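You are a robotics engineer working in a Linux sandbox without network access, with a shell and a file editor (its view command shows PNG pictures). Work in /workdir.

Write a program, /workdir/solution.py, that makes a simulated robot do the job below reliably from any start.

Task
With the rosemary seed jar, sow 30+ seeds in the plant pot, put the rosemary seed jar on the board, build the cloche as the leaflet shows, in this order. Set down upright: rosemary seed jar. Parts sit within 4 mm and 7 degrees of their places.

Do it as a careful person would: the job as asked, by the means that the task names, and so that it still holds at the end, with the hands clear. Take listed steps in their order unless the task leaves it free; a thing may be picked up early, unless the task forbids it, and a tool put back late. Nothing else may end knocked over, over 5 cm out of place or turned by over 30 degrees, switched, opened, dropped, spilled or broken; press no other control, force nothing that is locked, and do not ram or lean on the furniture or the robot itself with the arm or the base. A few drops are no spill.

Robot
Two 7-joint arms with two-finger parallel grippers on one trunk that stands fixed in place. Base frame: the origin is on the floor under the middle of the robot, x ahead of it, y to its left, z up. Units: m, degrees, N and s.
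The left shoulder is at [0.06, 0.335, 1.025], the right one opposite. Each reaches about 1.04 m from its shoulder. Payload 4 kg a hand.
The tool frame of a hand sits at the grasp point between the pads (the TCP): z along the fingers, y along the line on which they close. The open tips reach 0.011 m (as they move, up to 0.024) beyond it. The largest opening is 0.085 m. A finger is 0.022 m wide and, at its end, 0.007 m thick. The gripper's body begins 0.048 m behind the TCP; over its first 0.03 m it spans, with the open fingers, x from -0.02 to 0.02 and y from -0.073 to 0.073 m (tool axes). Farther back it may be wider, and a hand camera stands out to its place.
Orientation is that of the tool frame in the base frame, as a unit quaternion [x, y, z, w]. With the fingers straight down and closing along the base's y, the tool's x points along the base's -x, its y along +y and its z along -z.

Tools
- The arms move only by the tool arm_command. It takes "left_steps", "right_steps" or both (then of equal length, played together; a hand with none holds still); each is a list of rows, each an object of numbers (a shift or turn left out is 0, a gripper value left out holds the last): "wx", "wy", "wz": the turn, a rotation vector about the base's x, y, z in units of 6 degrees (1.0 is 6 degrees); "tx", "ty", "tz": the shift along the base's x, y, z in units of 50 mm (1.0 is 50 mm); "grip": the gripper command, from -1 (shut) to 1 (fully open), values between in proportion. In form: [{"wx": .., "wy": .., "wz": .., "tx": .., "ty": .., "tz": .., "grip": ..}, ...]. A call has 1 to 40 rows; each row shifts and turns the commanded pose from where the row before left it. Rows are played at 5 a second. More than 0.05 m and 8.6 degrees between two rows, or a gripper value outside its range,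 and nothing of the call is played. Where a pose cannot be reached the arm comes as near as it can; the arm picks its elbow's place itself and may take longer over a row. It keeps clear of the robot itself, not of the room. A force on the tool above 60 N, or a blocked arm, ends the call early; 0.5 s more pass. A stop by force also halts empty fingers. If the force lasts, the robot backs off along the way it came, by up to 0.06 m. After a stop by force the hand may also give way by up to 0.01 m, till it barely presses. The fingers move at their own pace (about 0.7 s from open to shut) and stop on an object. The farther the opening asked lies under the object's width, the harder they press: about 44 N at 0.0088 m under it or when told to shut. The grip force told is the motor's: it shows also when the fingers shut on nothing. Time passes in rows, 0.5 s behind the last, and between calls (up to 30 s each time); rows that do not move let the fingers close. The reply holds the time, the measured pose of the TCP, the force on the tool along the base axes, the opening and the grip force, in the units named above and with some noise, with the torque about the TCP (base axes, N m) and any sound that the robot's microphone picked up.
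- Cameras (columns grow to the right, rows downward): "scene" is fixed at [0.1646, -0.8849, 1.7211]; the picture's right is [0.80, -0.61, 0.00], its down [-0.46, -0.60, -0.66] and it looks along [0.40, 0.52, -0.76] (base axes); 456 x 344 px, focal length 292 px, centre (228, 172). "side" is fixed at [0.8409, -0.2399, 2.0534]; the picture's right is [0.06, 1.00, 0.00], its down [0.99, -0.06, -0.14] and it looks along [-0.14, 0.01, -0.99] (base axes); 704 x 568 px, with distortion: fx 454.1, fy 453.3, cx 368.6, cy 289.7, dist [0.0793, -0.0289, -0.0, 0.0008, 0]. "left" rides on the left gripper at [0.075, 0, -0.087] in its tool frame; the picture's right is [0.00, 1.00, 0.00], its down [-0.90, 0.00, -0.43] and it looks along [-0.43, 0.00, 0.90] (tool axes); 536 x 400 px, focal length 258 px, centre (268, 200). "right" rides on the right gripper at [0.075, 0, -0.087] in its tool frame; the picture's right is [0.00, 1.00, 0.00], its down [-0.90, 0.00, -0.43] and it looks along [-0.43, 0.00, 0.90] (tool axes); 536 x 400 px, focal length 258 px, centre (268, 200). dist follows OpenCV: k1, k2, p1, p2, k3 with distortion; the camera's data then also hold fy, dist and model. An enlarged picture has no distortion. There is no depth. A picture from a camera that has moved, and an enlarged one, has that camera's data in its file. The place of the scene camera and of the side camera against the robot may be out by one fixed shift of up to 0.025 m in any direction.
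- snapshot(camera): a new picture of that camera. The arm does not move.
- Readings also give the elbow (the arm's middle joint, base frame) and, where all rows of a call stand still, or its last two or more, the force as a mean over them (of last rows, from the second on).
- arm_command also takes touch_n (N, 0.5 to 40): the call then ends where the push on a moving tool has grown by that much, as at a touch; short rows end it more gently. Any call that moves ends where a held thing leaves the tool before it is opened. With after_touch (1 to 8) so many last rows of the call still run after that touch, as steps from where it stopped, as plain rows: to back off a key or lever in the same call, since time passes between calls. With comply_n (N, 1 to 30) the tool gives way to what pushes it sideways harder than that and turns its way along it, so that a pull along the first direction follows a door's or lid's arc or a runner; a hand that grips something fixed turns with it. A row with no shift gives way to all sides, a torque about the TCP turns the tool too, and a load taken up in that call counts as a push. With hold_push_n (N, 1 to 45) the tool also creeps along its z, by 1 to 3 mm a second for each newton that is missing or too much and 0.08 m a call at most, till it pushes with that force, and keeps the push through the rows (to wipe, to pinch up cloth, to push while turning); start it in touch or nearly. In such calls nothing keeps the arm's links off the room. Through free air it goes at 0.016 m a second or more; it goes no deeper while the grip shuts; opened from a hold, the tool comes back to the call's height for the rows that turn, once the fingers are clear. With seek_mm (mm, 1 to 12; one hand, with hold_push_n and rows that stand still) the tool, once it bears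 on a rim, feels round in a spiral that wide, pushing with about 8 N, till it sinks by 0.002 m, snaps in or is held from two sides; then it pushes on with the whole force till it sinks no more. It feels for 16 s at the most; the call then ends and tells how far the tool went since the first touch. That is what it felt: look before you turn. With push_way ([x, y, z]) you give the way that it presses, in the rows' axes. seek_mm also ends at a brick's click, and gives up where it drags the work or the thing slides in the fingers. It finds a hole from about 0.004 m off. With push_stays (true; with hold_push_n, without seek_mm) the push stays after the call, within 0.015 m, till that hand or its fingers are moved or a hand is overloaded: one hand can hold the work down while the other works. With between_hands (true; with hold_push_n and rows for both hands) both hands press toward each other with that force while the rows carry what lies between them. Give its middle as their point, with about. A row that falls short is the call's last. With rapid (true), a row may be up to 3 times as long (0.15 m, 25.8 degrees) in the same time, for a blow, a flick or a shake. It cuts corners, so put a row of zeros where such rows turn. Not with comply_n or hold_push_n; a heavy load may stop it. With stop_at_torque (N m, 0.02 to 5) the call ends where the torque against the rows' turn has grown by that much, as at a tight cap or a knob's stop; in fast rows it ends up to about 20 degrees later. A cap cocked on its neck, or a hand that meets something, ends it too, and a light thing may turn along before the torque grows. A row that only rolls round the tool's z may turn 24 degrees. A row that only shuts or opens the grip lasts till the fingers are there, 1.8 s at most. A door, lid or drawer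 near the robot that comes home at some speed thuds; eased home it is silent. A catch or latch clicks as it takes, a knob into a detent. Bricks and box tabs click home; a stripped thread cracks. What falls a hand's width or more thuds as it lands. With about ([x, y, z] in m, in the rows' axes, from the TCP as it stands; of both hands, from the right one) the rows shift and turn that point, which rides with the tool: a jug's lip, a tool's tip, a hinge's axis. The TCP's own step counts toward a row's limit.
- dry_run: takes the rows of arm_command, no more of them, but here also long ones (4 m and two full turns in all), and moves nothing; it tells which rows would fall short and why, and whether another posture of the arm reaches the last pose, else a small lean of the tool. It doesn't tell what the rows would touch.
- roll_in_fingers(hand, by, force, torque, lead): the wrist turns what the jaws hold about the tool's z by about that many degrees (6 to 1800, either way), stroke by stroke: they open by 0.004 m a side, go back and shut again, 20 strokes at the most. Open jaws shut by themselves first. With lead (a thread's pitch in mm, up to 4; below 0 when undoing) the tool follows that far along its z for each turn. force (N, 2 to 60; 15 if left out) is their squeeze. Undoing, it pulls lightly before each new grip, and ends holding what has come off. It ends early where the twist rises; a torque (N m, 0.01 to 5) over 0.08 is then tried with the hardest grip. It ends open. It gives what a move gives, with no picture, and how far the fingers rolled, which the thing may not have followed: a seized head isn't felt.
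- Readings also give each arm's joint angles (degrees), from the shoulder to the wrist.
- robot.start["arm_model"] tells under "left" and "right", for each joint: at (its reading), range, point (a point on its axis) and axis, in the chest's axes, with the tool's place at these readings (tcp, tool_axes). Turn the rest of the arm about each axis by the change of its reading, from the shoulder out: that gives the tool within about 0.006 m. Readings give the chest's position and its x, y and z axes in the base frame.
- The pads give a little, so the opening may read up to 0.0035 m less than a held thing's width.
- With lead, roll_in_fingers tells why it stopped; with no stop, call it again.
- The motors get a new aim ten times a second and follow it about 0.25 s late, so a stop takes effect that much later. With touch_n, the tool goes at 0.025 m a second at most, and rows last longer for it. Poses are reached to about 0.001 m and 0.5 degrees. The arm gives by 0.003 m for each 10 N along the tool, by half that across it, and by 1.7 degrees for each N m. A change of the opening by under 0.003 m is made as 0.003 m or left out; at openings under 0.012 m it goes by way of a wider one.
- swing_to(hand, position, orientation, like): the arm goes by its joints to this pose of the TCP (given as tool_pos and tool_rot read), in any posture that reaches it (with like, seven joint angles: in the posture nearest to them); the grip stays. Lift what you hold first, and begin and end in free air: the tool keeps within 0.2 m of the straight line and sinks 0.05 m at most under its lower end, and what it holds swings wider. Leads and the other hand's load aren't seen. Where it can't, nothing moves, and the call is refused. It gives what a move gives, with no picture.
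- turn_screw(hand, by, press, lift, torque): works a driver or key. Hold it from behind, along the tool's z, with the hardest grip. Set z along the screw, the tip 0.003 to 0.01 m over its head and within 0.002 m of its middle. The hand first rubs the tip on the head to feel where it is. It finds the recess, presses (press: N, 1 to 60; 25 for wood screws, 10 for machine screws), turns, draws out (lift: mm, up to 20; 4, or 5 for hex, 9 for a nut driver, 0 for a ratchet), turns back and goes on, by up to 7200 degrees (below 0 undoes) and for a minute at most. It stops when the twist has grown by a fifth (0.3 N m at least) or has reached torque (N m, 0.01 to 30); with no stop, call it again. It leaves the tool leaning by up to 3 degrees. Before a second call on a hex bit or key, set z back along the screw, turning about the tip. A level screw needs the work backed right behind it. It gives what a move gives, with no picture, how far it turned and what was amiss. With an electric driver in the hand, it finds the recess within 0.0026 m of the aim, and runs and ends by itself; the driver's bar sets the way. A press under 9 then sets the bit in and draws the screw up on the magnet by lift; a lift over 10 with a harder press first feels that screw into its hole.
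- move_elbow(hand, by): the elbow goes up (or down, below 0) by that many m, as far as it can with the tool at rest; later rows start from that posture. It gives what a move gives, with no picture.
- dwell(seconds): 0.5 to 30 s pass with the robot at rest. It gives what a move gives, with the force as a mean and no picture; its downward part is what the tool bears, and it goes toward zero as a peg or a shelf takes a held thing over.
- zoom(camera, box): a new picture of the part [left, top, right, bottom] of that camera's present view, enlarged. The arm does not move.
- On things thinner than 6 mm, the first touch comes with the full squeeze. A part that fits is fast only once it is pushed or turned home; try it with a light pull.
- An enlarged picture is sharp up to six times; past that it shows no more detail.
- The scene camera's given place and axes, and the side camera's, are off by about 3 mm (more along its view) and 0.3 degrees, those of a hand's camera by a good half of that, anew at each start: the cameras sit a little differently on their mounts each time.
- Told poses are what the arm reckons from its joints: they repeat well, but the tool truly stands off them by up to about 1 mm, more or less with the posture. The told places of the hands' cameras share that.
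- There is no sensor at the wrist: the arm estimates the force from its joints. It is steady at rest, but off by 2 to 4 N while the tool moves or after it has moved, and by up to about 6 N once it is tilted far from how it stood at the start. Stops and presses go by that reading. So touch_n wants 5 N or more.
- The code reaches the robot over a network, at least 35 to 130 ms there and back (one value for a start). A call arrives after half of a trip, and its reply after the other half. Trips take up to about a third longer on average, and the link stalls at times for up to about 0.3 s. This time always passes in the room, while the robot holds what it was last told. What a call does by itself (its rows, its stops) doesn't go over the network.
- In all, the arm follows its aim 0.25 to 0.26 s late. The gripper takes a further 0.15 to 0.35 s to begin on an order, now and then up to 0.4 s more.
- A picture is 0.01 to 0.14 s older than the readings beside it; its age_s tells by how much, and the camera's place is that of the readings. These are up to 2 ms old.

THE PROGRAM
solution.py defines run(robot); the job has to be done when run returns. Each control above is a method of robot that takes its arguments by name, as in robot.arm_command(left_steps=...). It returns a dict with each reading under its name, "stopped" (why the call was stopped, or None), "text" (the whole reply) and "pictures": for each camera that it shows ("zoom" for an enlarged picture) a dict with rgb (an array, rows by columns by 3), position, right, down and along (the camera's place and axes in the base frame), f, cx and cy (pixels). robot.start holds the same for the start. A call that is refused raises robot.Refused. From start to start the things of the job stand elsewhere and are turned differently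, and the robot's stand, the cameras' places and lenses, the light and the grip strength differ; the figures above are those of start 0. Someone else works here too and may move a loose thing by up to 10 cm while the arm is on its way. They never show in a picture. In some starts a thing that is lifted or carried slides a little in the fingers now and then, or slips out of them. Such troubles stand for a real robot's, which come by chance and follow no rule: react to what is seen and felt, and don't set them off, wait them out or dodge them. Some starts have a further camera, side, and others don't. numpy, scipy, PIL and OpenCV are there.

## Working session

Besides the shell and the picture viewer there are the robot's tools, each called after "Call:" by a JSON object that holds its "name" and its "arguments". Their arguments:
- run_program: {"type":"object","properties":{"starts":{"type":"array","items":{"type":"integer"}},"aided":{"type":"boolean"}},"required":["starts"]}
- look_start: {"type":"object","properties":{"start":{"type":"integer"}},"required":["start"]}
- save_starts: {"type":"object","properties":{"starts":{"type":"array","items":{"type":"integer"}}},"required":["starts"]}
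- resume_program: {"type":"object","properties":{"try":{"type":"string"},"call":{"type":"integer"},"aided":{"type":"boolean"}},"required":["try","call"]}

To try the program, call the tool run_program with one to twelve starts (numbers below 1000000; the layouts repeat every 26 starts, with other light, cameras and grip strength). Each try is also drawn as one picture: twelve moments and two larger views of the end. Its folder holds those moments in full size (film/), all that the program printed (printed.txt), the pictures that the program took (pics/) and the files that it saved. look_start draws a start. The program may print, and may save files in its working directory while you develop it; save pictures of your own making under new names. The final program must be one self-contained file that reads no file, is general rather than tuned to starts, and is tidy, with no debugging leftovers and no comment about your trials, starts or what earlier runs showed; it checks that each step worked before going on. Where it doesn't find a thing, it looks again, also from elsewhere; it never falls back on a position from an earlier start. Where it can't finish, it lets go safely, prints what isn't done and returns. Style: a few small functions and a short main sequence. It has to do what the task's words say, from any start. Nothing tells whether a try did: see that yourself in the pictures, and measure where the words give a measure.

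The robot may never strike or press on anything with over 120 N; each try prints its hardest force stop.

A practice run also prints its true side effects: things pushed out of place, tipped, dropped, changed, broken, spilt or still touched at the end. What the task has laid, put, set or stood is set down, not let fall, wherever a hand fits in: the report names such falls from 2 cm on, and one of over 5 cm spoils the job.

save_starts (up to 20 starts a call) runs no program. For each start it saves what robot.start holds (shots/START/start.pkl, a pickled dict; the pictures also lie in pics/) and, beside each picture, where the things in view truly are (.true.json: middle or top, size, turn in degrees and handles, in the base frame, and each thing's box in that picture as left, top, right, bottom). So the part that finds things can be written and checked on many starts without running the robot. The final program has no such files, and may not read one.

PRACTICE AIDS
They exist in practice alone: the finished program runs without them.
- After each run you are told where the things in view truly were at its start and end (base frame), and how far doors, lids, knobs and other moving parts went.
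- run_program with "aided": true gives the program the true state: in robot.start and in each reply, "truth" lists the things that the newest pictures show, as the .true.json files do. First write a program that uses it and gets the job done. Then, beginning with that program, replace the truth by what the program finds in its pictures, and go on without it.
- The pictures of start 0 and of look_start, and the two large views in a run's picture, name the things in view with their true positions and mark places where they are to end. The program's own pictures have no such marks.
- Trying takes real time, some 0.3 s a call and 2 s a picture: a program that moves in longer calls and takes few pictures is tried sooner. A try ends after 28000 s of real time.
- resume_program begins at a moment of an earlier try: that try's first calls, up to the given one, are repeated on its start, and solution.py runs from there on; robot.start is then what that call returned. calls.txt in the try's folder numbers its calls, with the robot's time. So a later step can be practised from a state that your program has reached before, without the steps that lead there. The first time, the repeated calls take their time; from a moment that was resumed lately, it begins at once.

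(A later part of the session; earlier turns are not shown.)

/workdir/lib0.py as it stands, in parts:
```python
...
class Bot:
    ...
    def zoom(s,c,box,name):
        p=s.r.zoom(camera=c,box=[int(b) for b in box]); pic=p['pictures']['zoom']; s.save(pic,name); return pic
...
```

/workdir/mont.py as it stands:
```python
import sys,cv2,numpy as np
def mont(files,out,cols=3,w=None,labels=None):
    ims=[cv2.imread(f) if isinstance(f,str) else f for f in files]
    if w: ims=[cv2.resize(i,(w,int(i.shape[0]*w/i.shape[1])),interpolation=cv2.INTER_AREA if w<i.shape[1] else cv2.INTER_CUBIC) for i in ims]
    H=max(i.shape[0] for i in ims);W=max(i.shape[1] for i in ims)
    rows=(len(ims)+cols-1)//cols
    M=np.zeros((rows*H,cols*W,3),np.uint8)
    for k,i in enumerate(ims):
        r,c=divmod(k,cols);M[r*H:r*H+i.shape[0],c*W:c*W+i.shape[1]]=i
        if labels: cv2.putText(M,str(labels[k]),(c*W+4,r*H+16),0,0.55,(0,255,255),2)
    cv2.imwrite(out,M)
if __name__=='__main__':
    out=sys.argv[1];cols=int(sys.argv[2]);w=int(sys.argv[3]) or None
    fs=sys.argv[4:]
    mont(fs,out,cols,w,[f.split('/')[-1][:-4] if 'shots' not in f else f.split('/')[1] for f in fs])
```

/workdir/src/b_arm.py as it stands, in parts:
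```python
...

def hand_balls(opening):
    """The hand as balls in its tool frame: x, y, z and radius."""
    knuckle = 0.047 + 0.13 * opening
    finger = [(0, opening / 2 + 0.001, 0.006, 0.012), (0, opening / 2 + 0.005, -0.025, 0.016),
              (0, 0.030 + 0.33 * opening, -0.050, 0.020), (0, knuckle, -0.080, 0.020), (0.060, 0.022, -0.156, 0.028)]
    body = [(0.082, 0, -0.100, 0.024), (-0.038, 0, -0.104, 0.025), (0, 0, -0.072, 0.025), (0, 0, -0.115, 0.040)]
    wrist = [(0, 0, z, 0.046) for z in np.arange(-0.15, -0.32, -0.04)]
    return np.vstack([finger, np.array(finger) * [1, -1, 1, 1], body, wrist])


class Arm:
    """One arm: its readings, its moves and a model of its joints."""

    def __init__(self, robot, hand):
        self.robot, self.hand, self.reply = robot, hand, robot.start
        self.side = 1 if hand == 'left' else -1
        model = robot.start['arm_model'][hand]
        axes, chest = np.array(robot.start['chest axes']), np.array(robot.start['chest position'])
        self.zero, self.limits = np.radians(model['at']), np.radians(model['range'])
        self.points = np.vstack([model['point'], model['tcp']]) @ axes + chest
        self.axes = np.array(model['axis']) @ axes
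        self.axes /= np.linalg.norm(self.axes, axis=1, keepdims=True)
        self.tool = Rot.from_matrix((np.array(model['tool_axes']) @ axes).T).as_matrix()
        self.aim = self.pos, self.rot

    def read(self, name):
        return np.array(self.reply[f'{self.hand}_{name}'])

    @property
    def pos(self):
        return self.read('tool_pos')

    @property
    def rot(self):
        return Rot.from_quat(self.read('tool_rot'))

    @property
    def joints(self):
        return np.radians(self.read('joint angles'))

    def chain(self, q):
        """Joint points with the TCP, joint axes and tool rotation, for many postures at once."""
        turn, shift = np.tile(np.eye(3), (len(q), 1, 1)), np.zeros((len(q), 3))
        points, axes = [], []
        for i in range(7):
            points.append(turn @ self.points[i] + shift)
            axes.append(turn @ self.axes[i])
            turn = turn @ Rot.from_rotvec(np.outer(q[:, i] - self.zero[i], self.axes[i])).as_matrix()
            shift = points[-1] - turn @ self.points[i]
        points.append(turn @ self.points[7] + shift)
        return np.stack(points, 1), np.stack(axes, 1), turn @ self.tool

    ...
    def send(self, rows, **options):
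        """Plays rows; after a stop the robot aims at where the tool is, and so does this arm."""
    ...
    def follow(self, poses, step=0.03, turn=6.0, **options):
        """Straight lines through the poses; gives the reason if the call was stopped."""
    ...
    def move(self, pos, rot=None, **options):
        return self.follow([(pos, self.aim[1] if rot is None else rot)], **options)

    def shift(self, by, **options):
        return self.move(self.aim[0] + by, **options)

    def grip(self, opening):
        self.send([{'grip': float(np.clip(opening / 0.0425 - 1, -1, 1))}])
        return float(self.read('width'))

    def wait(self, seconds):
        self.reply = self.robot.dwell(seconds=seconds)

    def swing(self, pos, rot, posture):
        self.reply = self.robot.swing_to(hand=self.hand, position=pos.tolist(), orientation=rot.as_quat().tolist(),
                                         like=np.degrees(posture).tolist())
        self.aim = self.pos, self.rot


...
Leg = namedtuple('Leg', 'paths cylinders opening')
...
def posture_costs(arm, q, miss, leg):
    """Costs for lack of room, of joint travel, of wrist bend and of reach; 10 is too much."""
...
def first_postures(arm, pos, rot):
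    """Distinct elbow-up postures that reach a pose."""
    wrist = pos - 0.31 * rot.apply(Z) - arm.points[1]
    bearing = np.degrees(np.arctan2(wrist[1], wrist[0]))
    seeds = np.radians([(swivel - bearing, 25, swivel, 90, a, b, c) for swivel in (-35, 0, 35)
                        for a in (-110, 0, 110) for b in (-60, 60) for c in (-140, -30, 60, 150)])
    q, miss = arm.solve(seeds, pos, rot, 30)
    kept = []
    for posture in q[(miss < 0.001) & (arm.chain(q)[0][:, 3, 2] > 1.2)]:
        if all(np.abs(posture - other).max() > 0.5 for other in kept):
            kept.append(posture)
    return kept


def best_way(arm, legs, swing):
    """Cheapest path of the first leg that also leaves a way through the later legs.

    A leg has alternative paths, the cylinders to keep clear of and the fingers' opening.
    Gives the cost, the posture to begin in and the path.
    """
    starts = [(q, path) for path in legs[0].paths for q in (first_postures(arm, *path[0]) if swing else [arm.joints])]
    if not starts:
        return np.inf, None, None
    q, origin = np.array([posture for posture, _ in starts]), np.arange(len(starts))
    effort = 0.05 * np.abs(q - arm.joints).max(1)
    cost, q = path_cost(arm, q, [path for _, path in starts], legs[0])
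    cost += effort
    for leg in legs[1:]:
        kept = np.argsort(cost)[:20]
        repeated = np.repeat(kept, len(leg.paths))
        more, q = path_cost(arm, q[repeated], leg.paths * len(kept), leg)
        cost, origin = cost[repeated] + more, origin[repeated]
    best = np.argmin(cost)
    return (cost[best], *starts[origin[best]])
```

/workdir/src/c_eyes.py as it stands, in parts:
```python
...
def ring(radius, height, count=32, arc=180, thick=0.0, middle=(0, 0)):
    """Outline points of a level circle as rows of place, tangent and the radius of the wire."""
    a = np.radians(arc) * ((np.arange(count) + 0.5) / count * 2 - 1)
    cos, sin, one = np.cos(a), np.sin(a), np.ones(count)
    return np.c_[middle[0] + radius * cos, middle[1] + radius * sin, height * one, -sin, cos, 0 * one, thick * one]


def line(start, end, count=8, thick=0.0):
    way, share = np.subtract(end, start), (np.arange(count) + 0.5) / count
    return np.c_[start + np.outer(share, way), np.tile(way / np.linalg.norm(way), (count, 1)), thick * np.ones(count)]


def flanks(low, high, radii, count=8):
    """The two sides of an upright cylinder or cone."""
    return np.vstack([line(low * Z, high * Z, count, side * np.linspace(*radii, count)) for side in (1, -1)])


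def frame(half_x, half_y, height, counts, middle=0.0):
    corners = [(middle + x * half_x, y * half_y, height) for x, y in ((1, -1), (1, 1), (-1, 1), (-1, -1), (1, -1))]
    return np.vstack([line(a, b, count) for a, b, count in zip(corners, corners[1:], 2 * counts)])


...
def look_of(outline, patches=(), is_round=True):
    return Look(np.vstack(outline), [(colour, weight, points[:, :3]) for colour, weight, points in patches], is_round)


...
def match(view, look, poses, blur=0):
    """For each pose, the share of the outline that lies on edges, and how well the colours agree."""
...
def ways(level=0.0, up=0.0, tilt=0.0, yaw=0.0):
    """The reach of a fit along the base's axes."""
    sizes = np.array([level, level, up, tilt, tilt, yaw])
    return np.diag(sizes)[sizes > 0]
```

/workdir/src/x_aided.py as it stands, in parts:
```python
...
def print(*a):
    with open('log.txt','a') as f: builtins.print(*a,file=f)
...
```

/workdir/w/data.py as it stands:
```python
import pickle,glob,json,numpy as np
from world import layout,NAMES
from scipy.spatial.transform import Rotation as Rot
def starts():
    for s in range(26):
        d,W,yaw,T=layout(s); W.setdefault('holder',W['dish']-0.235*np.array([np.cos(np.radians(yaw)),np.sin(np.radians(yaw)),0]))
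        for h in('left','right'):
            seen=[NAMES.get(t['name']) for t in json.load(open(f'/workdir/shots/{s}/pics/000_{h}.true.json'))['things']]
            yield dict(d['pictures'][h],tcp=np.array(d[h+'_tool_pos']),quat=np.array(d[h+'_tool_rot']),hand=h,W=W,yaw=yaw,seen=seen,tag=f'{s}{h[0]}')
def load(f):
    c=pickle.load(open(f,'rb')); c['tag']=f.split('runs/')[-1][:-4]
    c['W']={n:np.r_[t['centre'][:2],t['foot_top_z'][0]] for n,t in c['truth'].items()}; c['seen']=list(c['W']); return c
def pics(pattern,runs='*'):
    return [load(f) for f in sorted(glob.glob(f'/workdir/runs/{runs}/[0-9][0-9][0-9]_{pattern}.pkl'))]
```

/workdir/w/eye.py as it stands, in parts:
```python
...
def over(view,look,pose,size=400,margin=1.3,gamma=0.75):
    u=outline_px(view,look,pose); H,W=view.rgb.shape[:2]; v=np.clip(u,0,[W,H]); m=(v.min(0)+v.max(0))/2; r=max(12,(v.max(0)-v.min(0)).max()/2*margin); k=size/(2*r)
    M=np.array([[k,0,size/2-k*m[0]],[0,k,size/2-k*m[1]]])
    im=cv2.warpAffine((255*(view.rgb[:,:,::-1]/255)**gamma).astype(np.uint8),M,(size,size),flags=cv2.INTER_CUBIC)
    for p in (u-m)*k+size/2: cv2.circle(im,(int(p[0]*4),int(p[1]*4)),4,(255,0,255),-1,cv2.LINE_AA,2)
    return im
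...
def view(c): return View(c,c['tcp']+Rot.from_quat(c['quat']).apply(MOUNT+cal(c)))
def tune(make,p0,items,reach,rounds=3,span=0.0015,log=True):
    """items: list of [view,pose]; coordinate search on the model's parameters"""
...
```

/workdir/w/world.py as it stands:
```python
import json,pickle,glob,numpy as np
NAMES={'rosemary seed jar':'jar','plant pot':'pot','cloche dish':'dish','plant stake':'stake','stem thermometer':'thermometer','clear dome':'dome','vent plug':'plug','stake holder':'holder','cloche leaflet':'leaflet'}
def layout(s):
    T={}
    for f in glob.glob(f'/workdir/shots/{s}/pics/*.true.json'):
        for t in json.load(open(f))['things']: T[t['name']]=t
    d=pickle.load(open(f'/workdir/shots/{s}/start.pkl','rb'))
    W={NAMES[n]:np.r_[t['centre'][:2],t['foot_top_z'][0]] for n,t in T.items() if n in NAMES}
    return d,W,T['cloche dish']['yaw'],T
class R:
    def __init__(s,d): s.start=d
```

View /workdir/w/m.png

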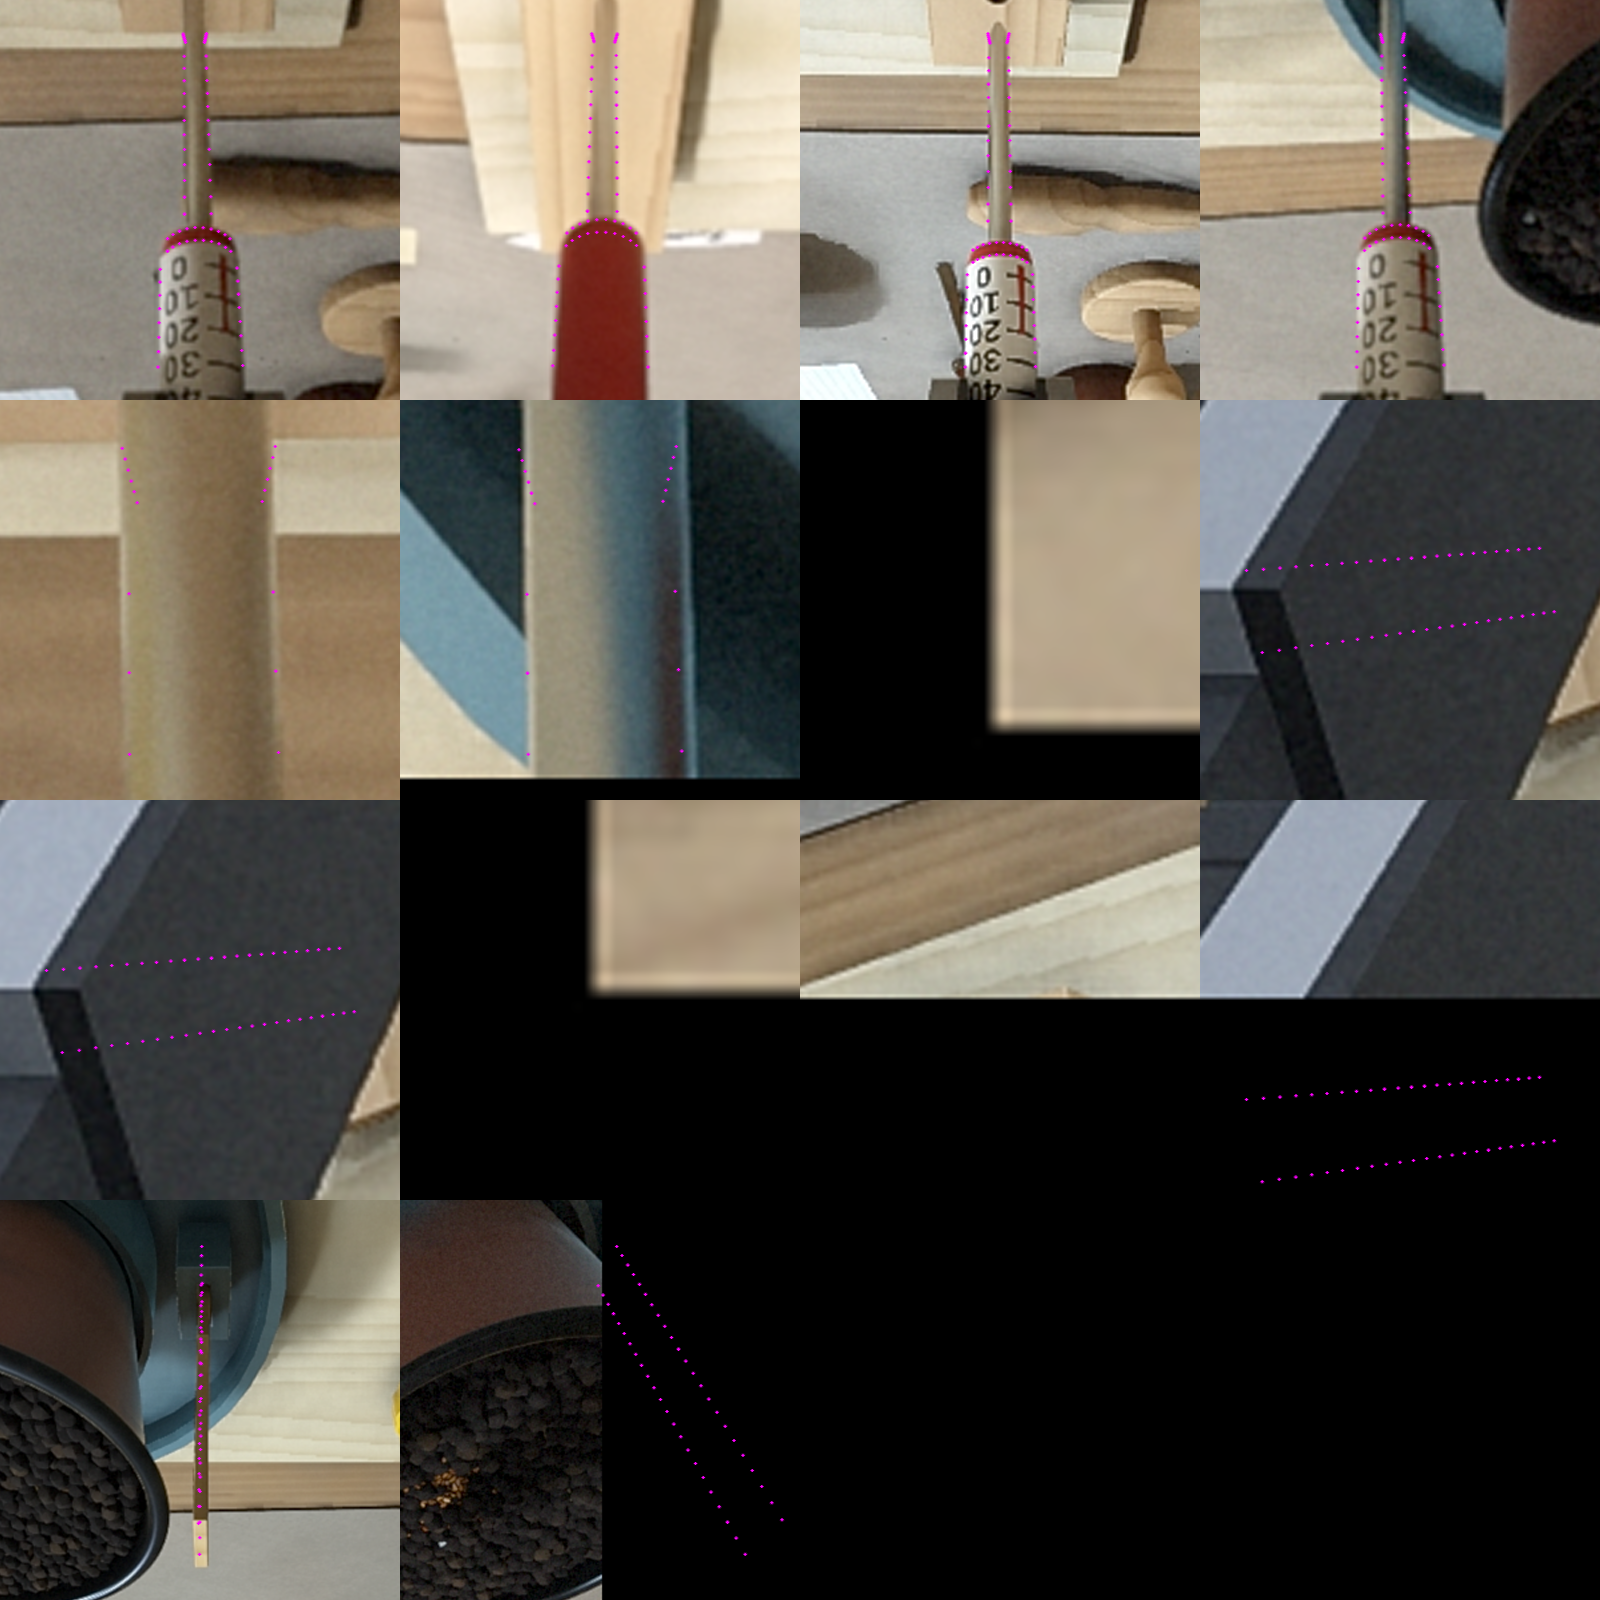

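```bash
cd /workdir/w && cat > t4.py <<'E'
from eye import *
ims=[]
R=('018_start0','018_start2','016_start1')
G=lambda p:[c for r in R for c in pics(p,r)]
cs=G('thermometer_upz')+G('thermometer_overz')+G('thermometer_topz')
it=[[view(c),np.r_[c['W']['thermometer'],0,0,0]] for c in cs]
def mk(r,tip,cone): return look_of([flanks(cone+0.001,0.02,(r,r),8)]+[line((0,s*tip,0),(0,s*r,cone),8) for s in(1,-1)]+[ring(tip,0,6,70)])
p=[0.003,0.0008,0.005]
for i in it: i[1]=fit(i[0],mk(*p),i[1],ways(0.012))[0]
p=tune(mk,p,it,ways(0.001),span=0.0007)
for (v,q),c in zip(it,cs):
    t=c['truth']['thermometer']; d=t['centre']-q[:3]
    print((d*1000).round(1),np.degrees(np.hypot(*d[:2])/0.0575).round(1),t['tilt'],match(v,mk(*p),q[None])[0]); ims.append(over(v,mk(*p),q,size=300,margin=1.2))
cs=G('stake_upz')+G('stake_overz')+G('stake_topz')
it=[[view(c),np.r_[c['W']['stake'],0,0,c['truth']['stake']['yaw']%180]] for c in cs]
def mk(a,b): return look_of([line((s*a,b,0.0005),(s*a,b,0.02),10) for s in(1,-1)]+[line((-a+0.0003,b,0),(a-0.0003,b,0),10)],is_round=False)
p=[0.0015,0.006]
for i in it: i[1]=fit(i[0],mk(*p),i[1],ways(0.006))[0]
for (v,q),c in zip(it,cs):
    t=c['truth']['stake']; d=t['centre']-q[:3]
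    print((d*1000).round(1),t['tilt'],match(v,mk(*p),q[None])[0]); ims.append(over(v,mk(*p),q,size=300,margin=1.2))
for c in G('stake_top')[:1]+G('stake_over')[:2]:
    l=look_of([line((-0.0015,y,h),(0.0015,y,h),2) for y,h in((0.006,0),(0.006,0.03),(0.009,0.05),(0.009,0.07),(0.009,0.09),(0.009,0.115))],is_round=False)
    ims.append(over(view(c),l,np.r_[c['W']['stake'],0,0,c['truth']['stake']['yaw']%180],size=300))
mont(ims,'m.png',6)
E
python t4.py; cd ..; python - <<'E'
import cv2
from mont import mont
a=cv2.imread('runs/018_start2/001_survey.png')[70:190,380:480];b=cv2.imread('runs/018_start0/080_thermometer_topz.png');c=cv2.imread('runs/018_start0/079_thermometer_top.png')[0:120,290:440]
mont([cv2.resize(a,None,fx=4,fy=4,interpolation=2),cv2.resize(c,None,fx=4,fy=4,interpolation=2)]+[f for f in __import__('glob').glob('runs/018_start2/*holderz.png')],'w/m2.png',3)
E
```

```text
[2.3 0.8 4.3] 0.406
[2.3  0.8  4.16] 0.524
[2.3  0.8  4.02] 0.533
[ 5.1  1.4 58. ] 5.3 4 [0.52]
[-6.4 -1.  58. ] 6.5 7 [0.51]
[ 4.8  0.3 58. ] 4.7 4 [0.66]
[-9.5 -3.4 58. ] 10.0 4 [0.33]
[-6.6  2.4 58. ] 7.0 7 [0.43]
[ 4.8  0.3 58. ] 4.8 4 [0.57]
[ 3.8 -1.2 58. ] 4.0 4 [0.66]
[-6.8  1.5 58. ] 6.9 7 [0.59]
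[-0.7 -0.7 57. ] 0 [0.9]
[-1.4 -0.1 57. ] 1 [0.85]
[-0.1  0.6 58. ] 0 [0.88]
[-0.4 -0.7 57. ] 0 [0.68]
[-1.3 -0.2 58. ] 1 [0.68]
[ 0.8  0.1 57. ] 0 [0.91]
[-1.7 -0.6 58. ] 0 [0.85]
[-1.5 -0.1 57. ] 1 [0.88]
```

View /workdir/w/m.png

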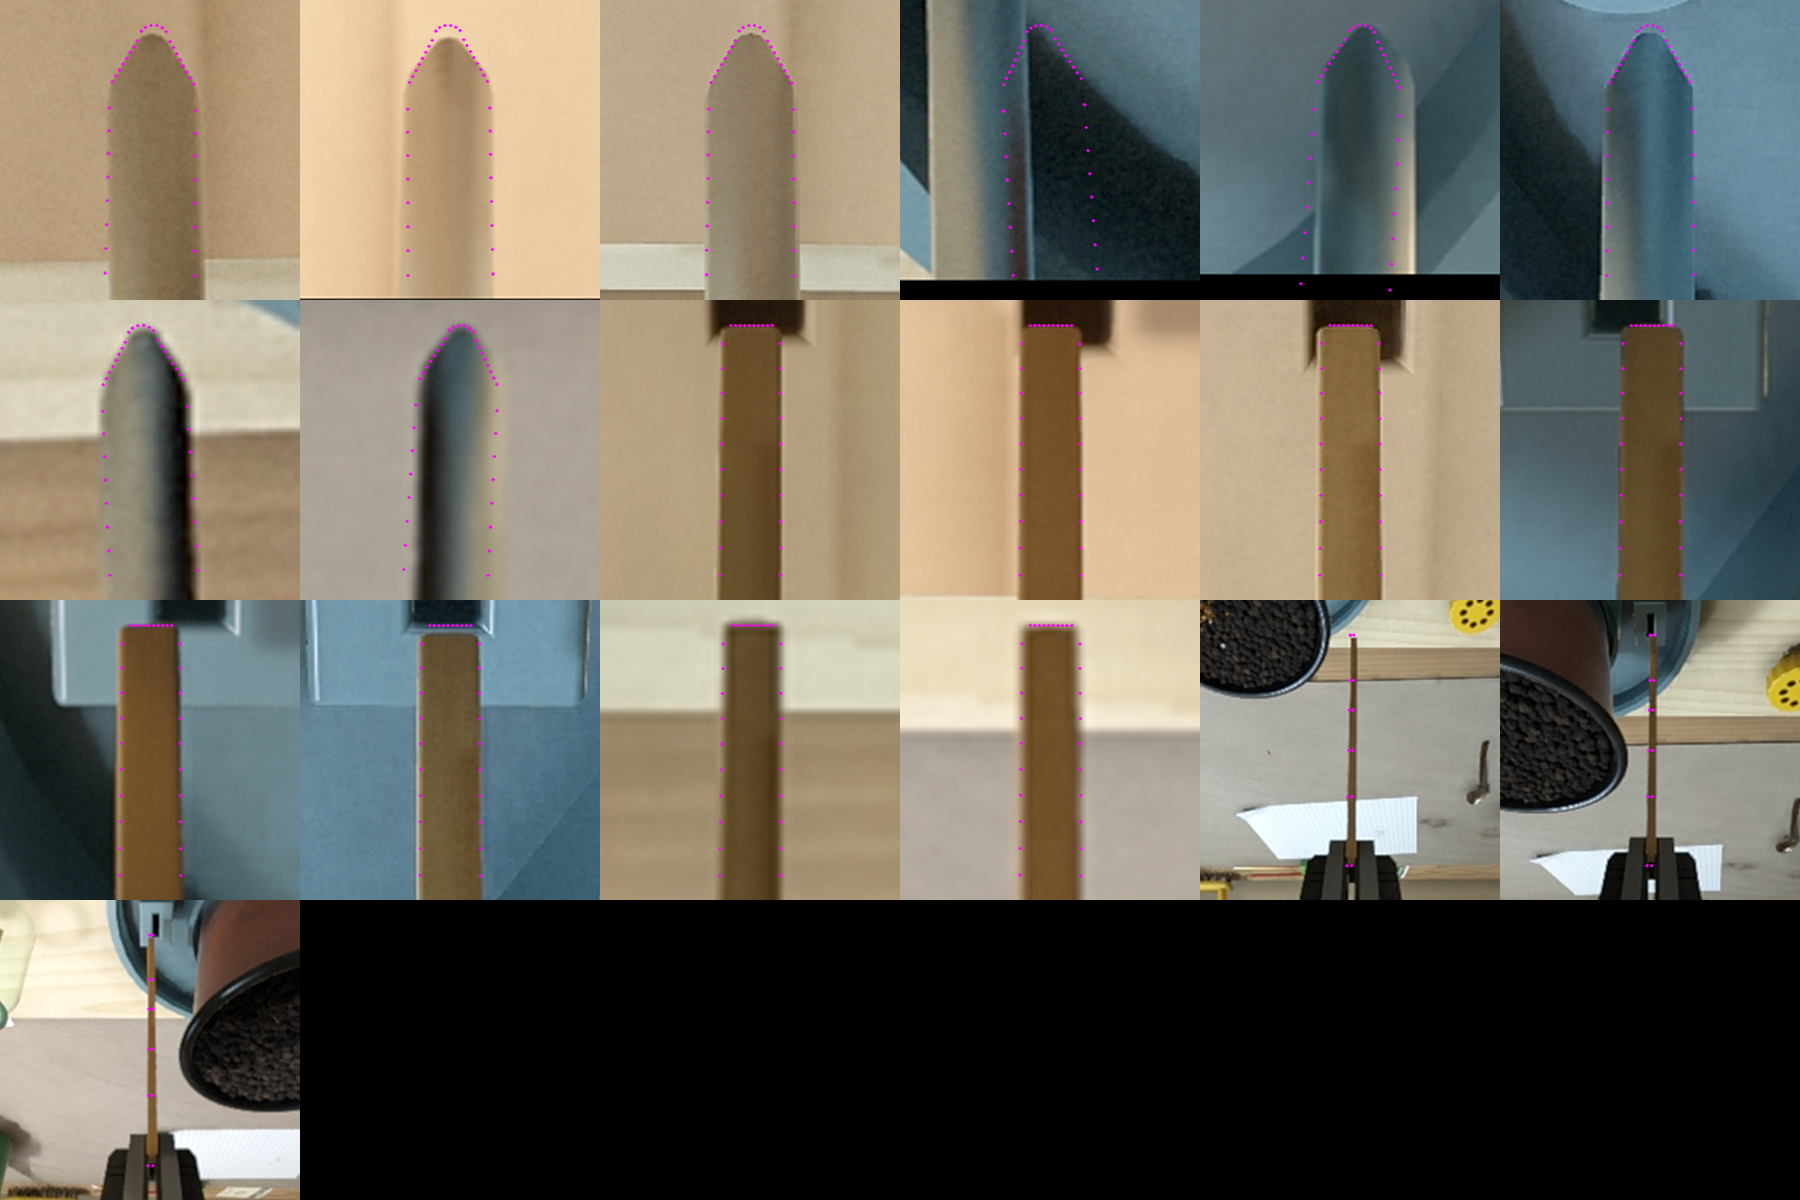

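View /workdir/w/m2.png

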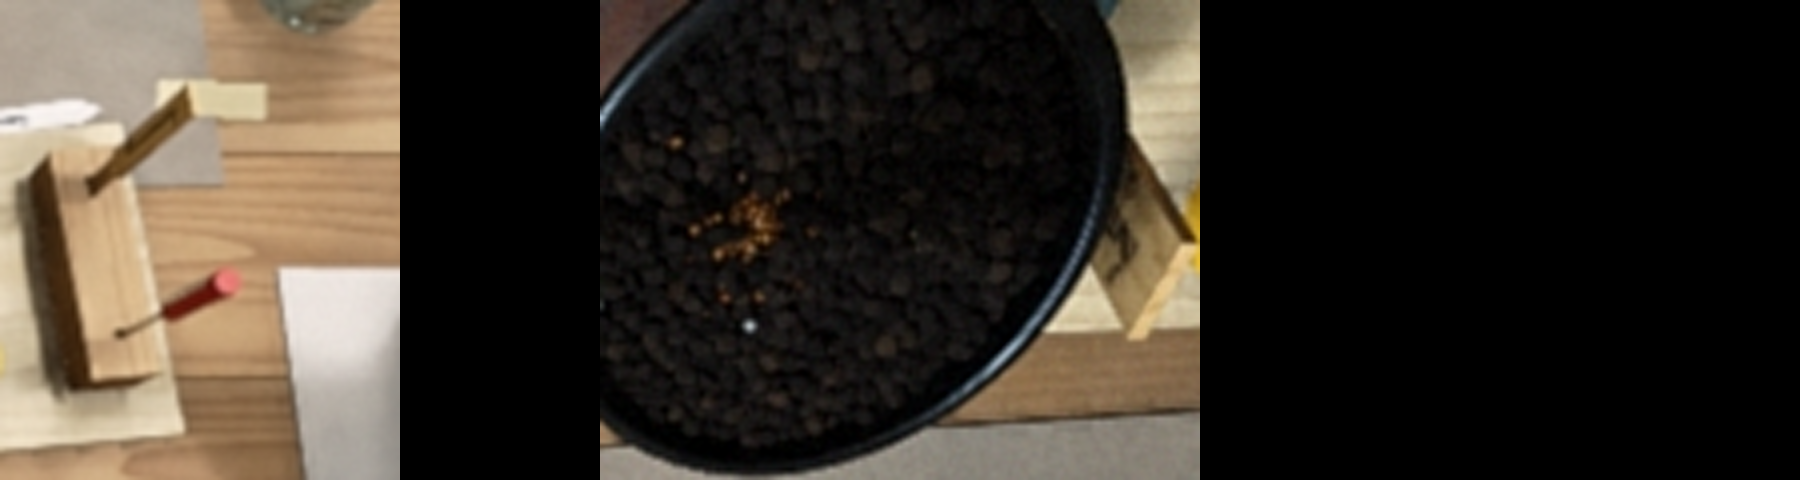

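```bash
cd /workdir && python - <<'E'
import sys; sys.path.insert(0,'w')
from world import *
import glob
print(sorted(len(glob.glob(f'shots/{s}/pics/*side.png')) for s in range(26)).count(1))
A={}
for s in range(26):
    d,W,yaw,T=layout(s)
    for n,t in T.items():
        if 'centre' in t and 'foot_top_z' in t and t['foot_top_z'][1]>0.9: A.setdefault(n,[]).append(np.r_[t['centre'][:2],t['foot_top_z'][1]])
for n,a in A.items(): a=np.array(a); print(n,len(a),a.min(0),a.max(0))
print(T.get('cloche board'))
from mont import mont
mont(['shots/0/pics/000_side.png','shots/3/pics/000_scene.png','shots/12/pics/000_scene.png'],'w/m.png',3,600)
E
```

```text
26
plant stake 26 [ 0.506 -0.335  0.927] [0.73  0.292 0.93 ]
stem thermometer 26 [ 0.514 -0.343  0.927] [0.73  0.303 0.929]
clear dome 26 [ 0.557 -0.312  0.994] [0.678 0.234 0.997]
cloche leaflet 6 [ 0.596 -0.708  1.065] [ 0.672 -0.494  1.065]
None
```

View /workdir/w/m.png

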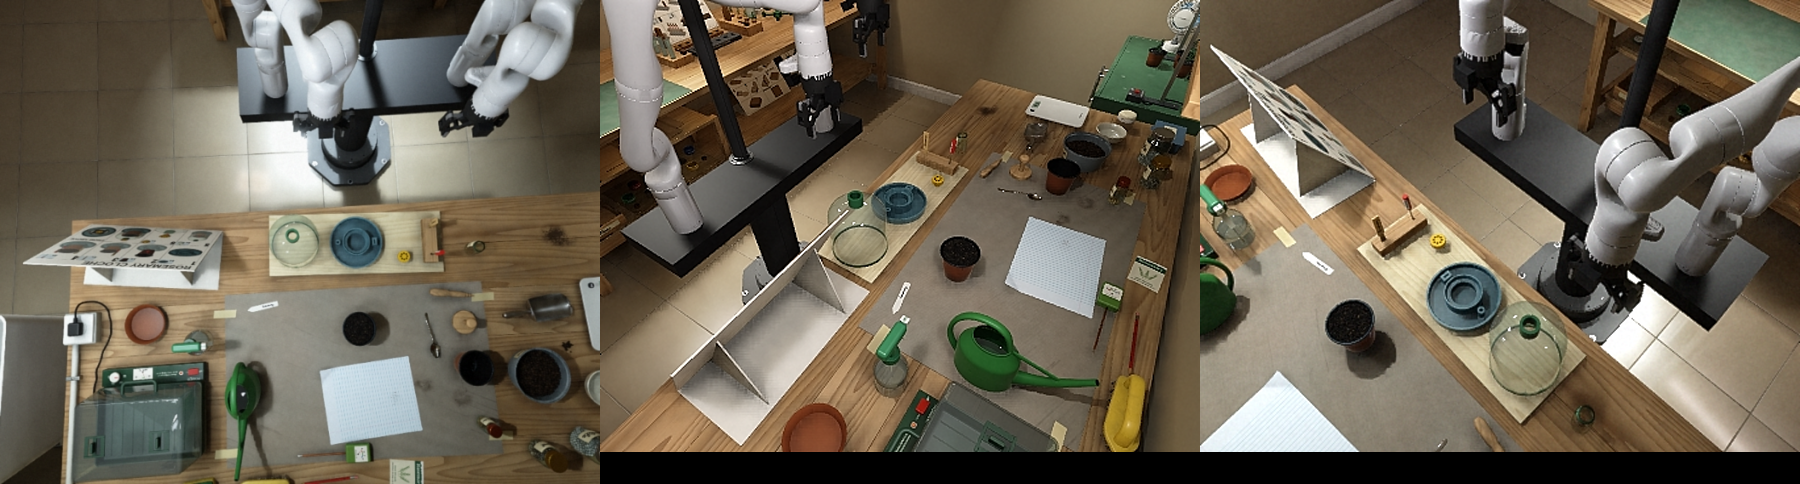

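```bash
cd /workdir && cat > src/a_base.py <<'E'
"""Sow rosemary from its jar, put the jar on the board and build the cloche."""
import itertools
from collections import namedtuple

import cv2
import numpy as np
from scipy.ndimage import gaussian_filter, map_coordinates
from scipy.spatial.transform import Rotation as Rot

X, Y, Z = np.eye(3)
TABLE, BOARD, HIGH = 0.800, 0.808, 1.16
SOCKET_RADIUS, SOCKET_TOP, DISH_FLOOR, POT_SEAT, PLUG_SEAT = 0.0585, 0.031, 0.007, 0.027, 0.174
RODS, ROD_OFFSET, HOLDER_FLOOR = ('stake', 'thermometer'), 0.0452, 0.004
SEEDS_WANTED, SEED_AREA = 30, 1.0e-6

# Each thing as a stack of upright cylinders: radius and top above its foot.
SHAPES = {
    'dish': [(0.084, 0.022), (0.044, 0.037)],
    'pot': [(0.051, 0.085)],
    'jar': [(0.020, 0.086)],
    'dome': [(0.076, 0.125), (0.062, 0.148), (0.042, 0.160), (0.020, 0.186)],
    'plug': [(0.019, 0.025)],
    'stake': [(0.012, 0.115)],
    'thermometer': [(0.010, 0.115)],
    'holder': [(0.026, 0.030)],
}

# How each thing is held: the point of its axis `height` above its foot lies on the pads, `reach` beyond the TCP.
Grip = namedtuple('Grip', 'height reach leans roll opening squeeze standoff')
GRIPS = {
    'jar': Grip(0.048, 0.0, (70,), 180, 0.085, 0.034, 0.09),
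    'pot': Grip(0.0366, 0.004, (70,), 180, 0.085, 0.0765, 0.11),
    'stake': Grip(0.114, 0.0115, (20, 35, 50), 0, 0.035, 0.0, 0.07),
    'thermometer': Grip(0.114, 0.0115, (20, 35, 50), 0, 0.035, 0.0, 0.07),
    'dome': Grip(0.176, 0.011, (20, 32, 45), 0, 0.070, 0.028, 0.07),
    'plug': Grip(0.023, 0.015, (15, 28, 40), 0, 0.055, 0.028, 0.08),
}

# What each thing goes into or onto, and how high above that one's foot its own foot ends.
SEATS = {'jar': ('board', 0.0), 'pot': ('dish', POT_SEAT), 'stake': ('dish', DISH_FLOOR),
         'thermometer': ('dish', DISH_FLOOR), 'dome': ('dish', DISH_FLOOR), 'plug': ('dome', PLUG_SEAT)}


class Setback(Exception):
    """Something slipped, was shifted or was in the way; the step may be tried again."""


class Trouble(Exception):
    """A step cannot be done."""


def heading(yaw):
    return np.array([np.cos(np.radians(yaw)), np.sin(np.radians(yaw)), 0.0])


def bearing(way):
    return np.degrees(np.arctan2(way[..., 1], way[..., 0]))


def at_height(p, z):
    return np.array([p[0], p[1], z])


def apart(a, b):
    return float(np.hypot(a[0] - b[0], a[1] - b[1]))


def attitude(yaw, lean, roll=0.0):
    """Fingers `lean` degrees ahead of straight down; roll 0 has the camera below, 180 on top."""
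    return Rot.from_euler('ZYZ', [yaw, 180 - lean, roll], degrees=True)
E
python - <<'E'
s=open('/workdir/src/b_arm.py').read()
s=s.replace('''        self.aim = self.pos, self.rot

    def read(self''','''        self.aim = self.pos, self.rot
        self.camera, self.load = Camera(self), None

    def read(self''')
s=s.replace('''    def chain(self, q):''','''    @property
    def foot(self):
        """Where the foot of the held thing is."""
        return self.pos + self.rot.apply(self.load.foot)

    def hold(self, name, foot, axis):
        self.load = Load(name, *self.rot.inv().apply([foot - self.pos, axis]))

    def chain(self, q):''')
s=s.replace('''def hand_balls(opening):''','''# A held thing, with its foot and its axis in the tool frame.
Load = namedtuple('Load', 'name foot axis')


def hand_balls(opening):''')
s=s.replace('''    """One arm: its readings, its moves and a model of its joints."""''','''    """One arm: its readings, its moves, what it holds and a model of its joints."""''')
s=s.replace('''        self.send([{'grip': float(np.clip(opening / 0.0425 - 1, -1, 1))}])
        return float(self.read('width'))
''','''        self.send([{'grip': float(np.clip(opening / 0.0425 - 1, -1, 1))}])
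''')
s=s.replace('''    wrist = pos - 0.31 * rot.apply(Z) - arm.points[1]
    bearing = np.degrees(np.arctan2(wrist[1], wrist[0]))
    seeds = np.radians([(swivel - bearing, 25''','''    toward = bearing(pos - 0.31 * rot.apply(Z) - arm.points[1])
    seeds = np.radians([(swivel - toward, 25''')
s=s.replace('''    effort = 0.05 * np.abs(q - arm.joints).max(1)
''','''    on_the_way = [posture_costs(arm, q + share * (arm.joints - q), 0 * origin, legs[0])[0] for share in np.arange(0, 1, 0.1)]
    effort = 0.05 * np.abs(q - arm.joints).max(1) + swing * np.max(on_the_way, 0)
''')
open('/workdir/src/b_arm.py','w').write(s)
s=open('/workdir/src/c_eyes.py').read()
head=s[:s.index("def frame(")]
open('/workdir/src/c_eyes.py','w').write(head+'''def frame(half_x, half_y, height, counts):
    corners = [(x * half_x, y * half_y, height) for x, y in ((1, -1), (1, 1), (-1, 1), (-1, -1), (1, -1))]
    return np.vstack([line(a, b, count) for a, b, count in zip(corners, corners[1:], 2 * counts)])


def shifted(parts, by):
    return np.vstack(parts) + np.r_[by, 0, 0, 0, 0]


def mirrored(start, end, count, by):
    return np.vstack([line(start, end, count), line(np.multiply(start, by), np.multiply(end, by), count)])


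# A look: the least score, outline points, patches (colour, weight, points), and whether its x turns to the camera.
Look = namedtuple('Look', 'least outline patches round')


def look_of(least, outline, patches=(), is_round=True):
    return Look(least, np.vstack(outline), [(colour, weight, p[:, :3]) for colour, weight, p in patches], is_round)


PADS = [mirrored(start, end, count, (1, -1, 1)) for start, end, count in (
    ((0.011, 0.0441, 0.0082), (0.011, 0.0494, 0.0082), 6), ((0.011, 0.0441, -0.0255), (0.011, 0.0494, -0.0255), 6),
    ((0.011, 0.0442, -0.024), (0.011, 0.0442, 0.008), 10), ((0.011, 0.0493, -0.024), (0.011, 0.0493, 0.008), 10),
    ((0.006, 0.0429, 0.0118), (-0.007, 0.0429, 0.0118), 10), ((-0.0108, 0.0429, -0.024), (-0.0108, 0.0429, 0.006), 16))]
ROUND_SOCKET = [ring(0.008, 0, 24), ring(0.0044, 0, 16)]
SLOT = [frame(0.0077, 0.012, 0, (8, 6)), frame(0.0022, 0.0068, 0, (8, 4))]
POT_RIM = ring(0.0458, 0.0824, 64, thick=0.0025)
LOOKS = {
    'pads': look_of(0.3, PADS, is_round=False),
    'board': look_of(0.3, [frame(0.28, 0.1, 0, (20, 48))], is_round=False),
    'dish': look_of(0.4, [ring(0.0837, 0.0219, 40), ring(0.0789, 0.0219, 40), ring(0.0837, 0, 12, 70),
                          ring(0.043, 0.0371, 24), ring(0.0401, 0.0371, 16)],
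                    [('blue', 0.3, ring(0.072, 0.015, 16)), ('blue', -0.3, ring(0.105, 0.01, 12))]),
    'sockets': look_of(0.25, [shifted(ROUND_SOCKET, (SOCKET_RADIUS, 0, SOCKET_TOP)),
                              shifted(SLOT, (-SOCKET_RADIUS, 0, SOCKET_TOP))], is_round=False),
    'stake socket': look_of(0.3, SLOT, is_round=False),
    'thermometer socket': look_of(0.3, ROUND_SOCKET + [flanks(-0.02, 0, (0.008, 0.008), 4)]),
    'pot': look_of(0.6, [POT_RIM, flanks(0.035, 0.07, (0.0394, 0.0435)), ring(0.0334, 0, 8, 60)],
                   [('soil', 0.5, np.vstack([ring(0.012, 0.075, 8), ring(0.025, 0.075, 16)]))]),
    'jar': look_of(0.45, [ring(0.0152, 0.070, 40, thick=0.0017), ring(0.0152, 0.070, 24, thick=-0.0017),
                          flanks(0.004, 0.056, (0.0201, 0.0201))],
                   [('green', 0.3, ring(0.0152, 0.071, 16)), ('green', -0.3, ring(0.024, 0.071, 8))]),
    'dome': look_of(0.45, [ring(0.0189, 0.186), ring(0.0132, 0.186, 24), flanks(0.16, 0.184, (0.0188, 0.0188), 6),
                           ring(0.0733, 0.0027, 24, thick=0.0017), ring(0.0733, 0.0027, 24, thick=-0.0017)],
                    [('green', 0.3, ring(0.016, 0.186, 12)), ('green', -0.3, ring(0.035, 0.18, 12))]),
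    'plug': look_of(0.45, [ring(0.0177, 0.025), flanks(0.014, 0.024, (0.0188, 0.0188), 4), ring(0.0188, 0.0128, 12, 60)],
                    [('yellow', 0.3, ring(0.015, 0.025, 12)), ('yellow', -0.3, ring(0.034, 0.02, 12))]),
    'holder': look_of(0.3, [frame(0.0198, 0.07, 0.03, (24, 12)), shifted([ring(0.0034, 0.03, 10)], ROD_OFFSET * Y),
                            shifted([frame(0.0028, 0.0067, 0.03, (4, 2))], -ROD_OFFSET * Y)], is_round=False),
    'stake': look_of(0.25, [frame(0.0015, 0.009, 0.115, (8, 4))] + [
        mirrored((0.0015, y, 0.085), (0.0015, y, 0.113), 4, (-1, 1, 1)) for y in (0.009, -0.009)], is_round=False),
    'thermometer': look_of(0.5, [ring(0.0068, 0.115, 20), flanks(0.103, 0.114, (0.007, 0.007), 5)],
                           [('red', 0.5, ring(0.004, 0.115, 8)), ('red', -0.5, ring(0.013, 0.115, 12))]),
    'held pot': look_of(0.25, [POT_RIM, ring(0.0458, 0.0824, 32, thick=-0.0025)]),
    'held stake': look_of(0.4, [mirrored((0.0015, 0.006, 0.0005), (0.0015, 0.006, 0.025), 10, (-1, 1, 1)),
                                line((-0.0012, 0.006, 0), (0.0012, 0.006, 0), 10)],
                          [('tan', 0.3, line((0, 0.006, 0.0004), (0, 0.006, 0.004))),
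                           ('tan', -0.3, line((0, 0.006, -0.0004), (0, 0.006, -0.004)))], is_round=False),
    'held thermometer': look_of(0.3, [mirrored((0, 0.0007, 0.0002), (0, 0.0024, 0.004), 10, (1, -1, 1)),
                                      flanks(0.005, 0.064, (0.0025, 0.0025), 12), ring(0.0006, 0.0003, 4, 60),
                                      ring(0.0069, 0.0719, 12, 60), flanks(0.074, 0.09, (0.0069, 0.0069), 4)]),
}

# Hue with its tolerance in degrees, and the saturation that counts in full.
COLOURS = {'blue': (200, 35, 0.2), 'green': (150, 55, 0.22), 'yellow': (46, 14, 0.6), 'red': (2, 14, 0.6),
           'tan': (35, 20, 0.5), 'seed': (28, 18, 0.6)}


# ---------------------------------------------------------------- pictures

def ramp(value, low, high):
    return np.clip((value - low) / (high - low), 0, 1)


class View:
    """A picture with its camera, and its maps of edges and colours."""

    def __init__(self, picture, eye, turn=Rot.identity()):
        self.rgb, self.eye, self.f = picture['rgb'].astype(np.float32), eye, picture['f']
        self.axes = turn.apply([picture['right'], picture['down'], picture['along']])
        self.centre = np.array([picture['cx'], picture['cy']]) - 0.5
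        self.maps = {}

    def local(self, points):
        return (points - self.eye) @ self.axes.T

    def pixels(self, local):
        return self.centre + self.f * local[..., :2] / np.maximum(local[..., 2:], 0.01)

    def edges(self):
        """Edge direction as a doubled angle; its length is near 1 on the crest of any clear edge."""
        smooth = cv2.GaussianBlur(np.sqrt(self.rgb), (0, 0), 1.0)
        dx, dy = (cv2.Scharr(smooth, -1, *order) / 32 for order in ((1, 0), (0, 1)))
        xx, yy, xy = (dx * dx).sum(2), (dy * dy).sum(2), (dx * dy).sum(2)
        floor = 0.02 + 3 * np.percentile(xx + yy, 30)
        return ((xx - yy + 2j * xy) / (cv2.dilate(xx + yy, np.ones((3, 3))) + floor)).astype(np.complex64)

    def soil(self):
        """Where the picture is dark and crumbly."""
        grey = np.sqrt(self.rgb).mean(2)
        crumbs = np.abs(gaussian_filter(grey, 1.5) - gaussian_filter(grey, 4))
        return ramp(gaussian_filter(crumbs, 4), 0.08, 0.16) * ramp(gaussian_filter(grey, 4), 9, 7.5)

    def colour(self, name):
        hue, saturation, value = cv2.split(cv2.cvtColor(cv2.blur(self.rgb, (3, 3)) / 255, cv2.COLOR_RGB2HSV))
        wanted, tolerance, full = COLOURS[name]
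        return (ramp(np.abs((hue - wanted + 180) % 360 - 180), tolerance, tolerance / 2)
                * ramp(saturation, 0.6 * full, full) * ramp(value, 0.04, 0.1))

    def layer(self, name, blur):
        if (name, blur) not in self.maps:
            if blur:
                made = gaussian_filter(self.layer(name, 0), blur) * (np.sqrt(1 + blur) if name == 'edges' else 1)
            else:
                made = self.colour(name) if name in COLOURS else getattr(self, name)()
            self.maps[name, blur] = made
        return self.maps[name, blur]

    def sample(self, name, local, blur=0):
        at = self.pixels(local)
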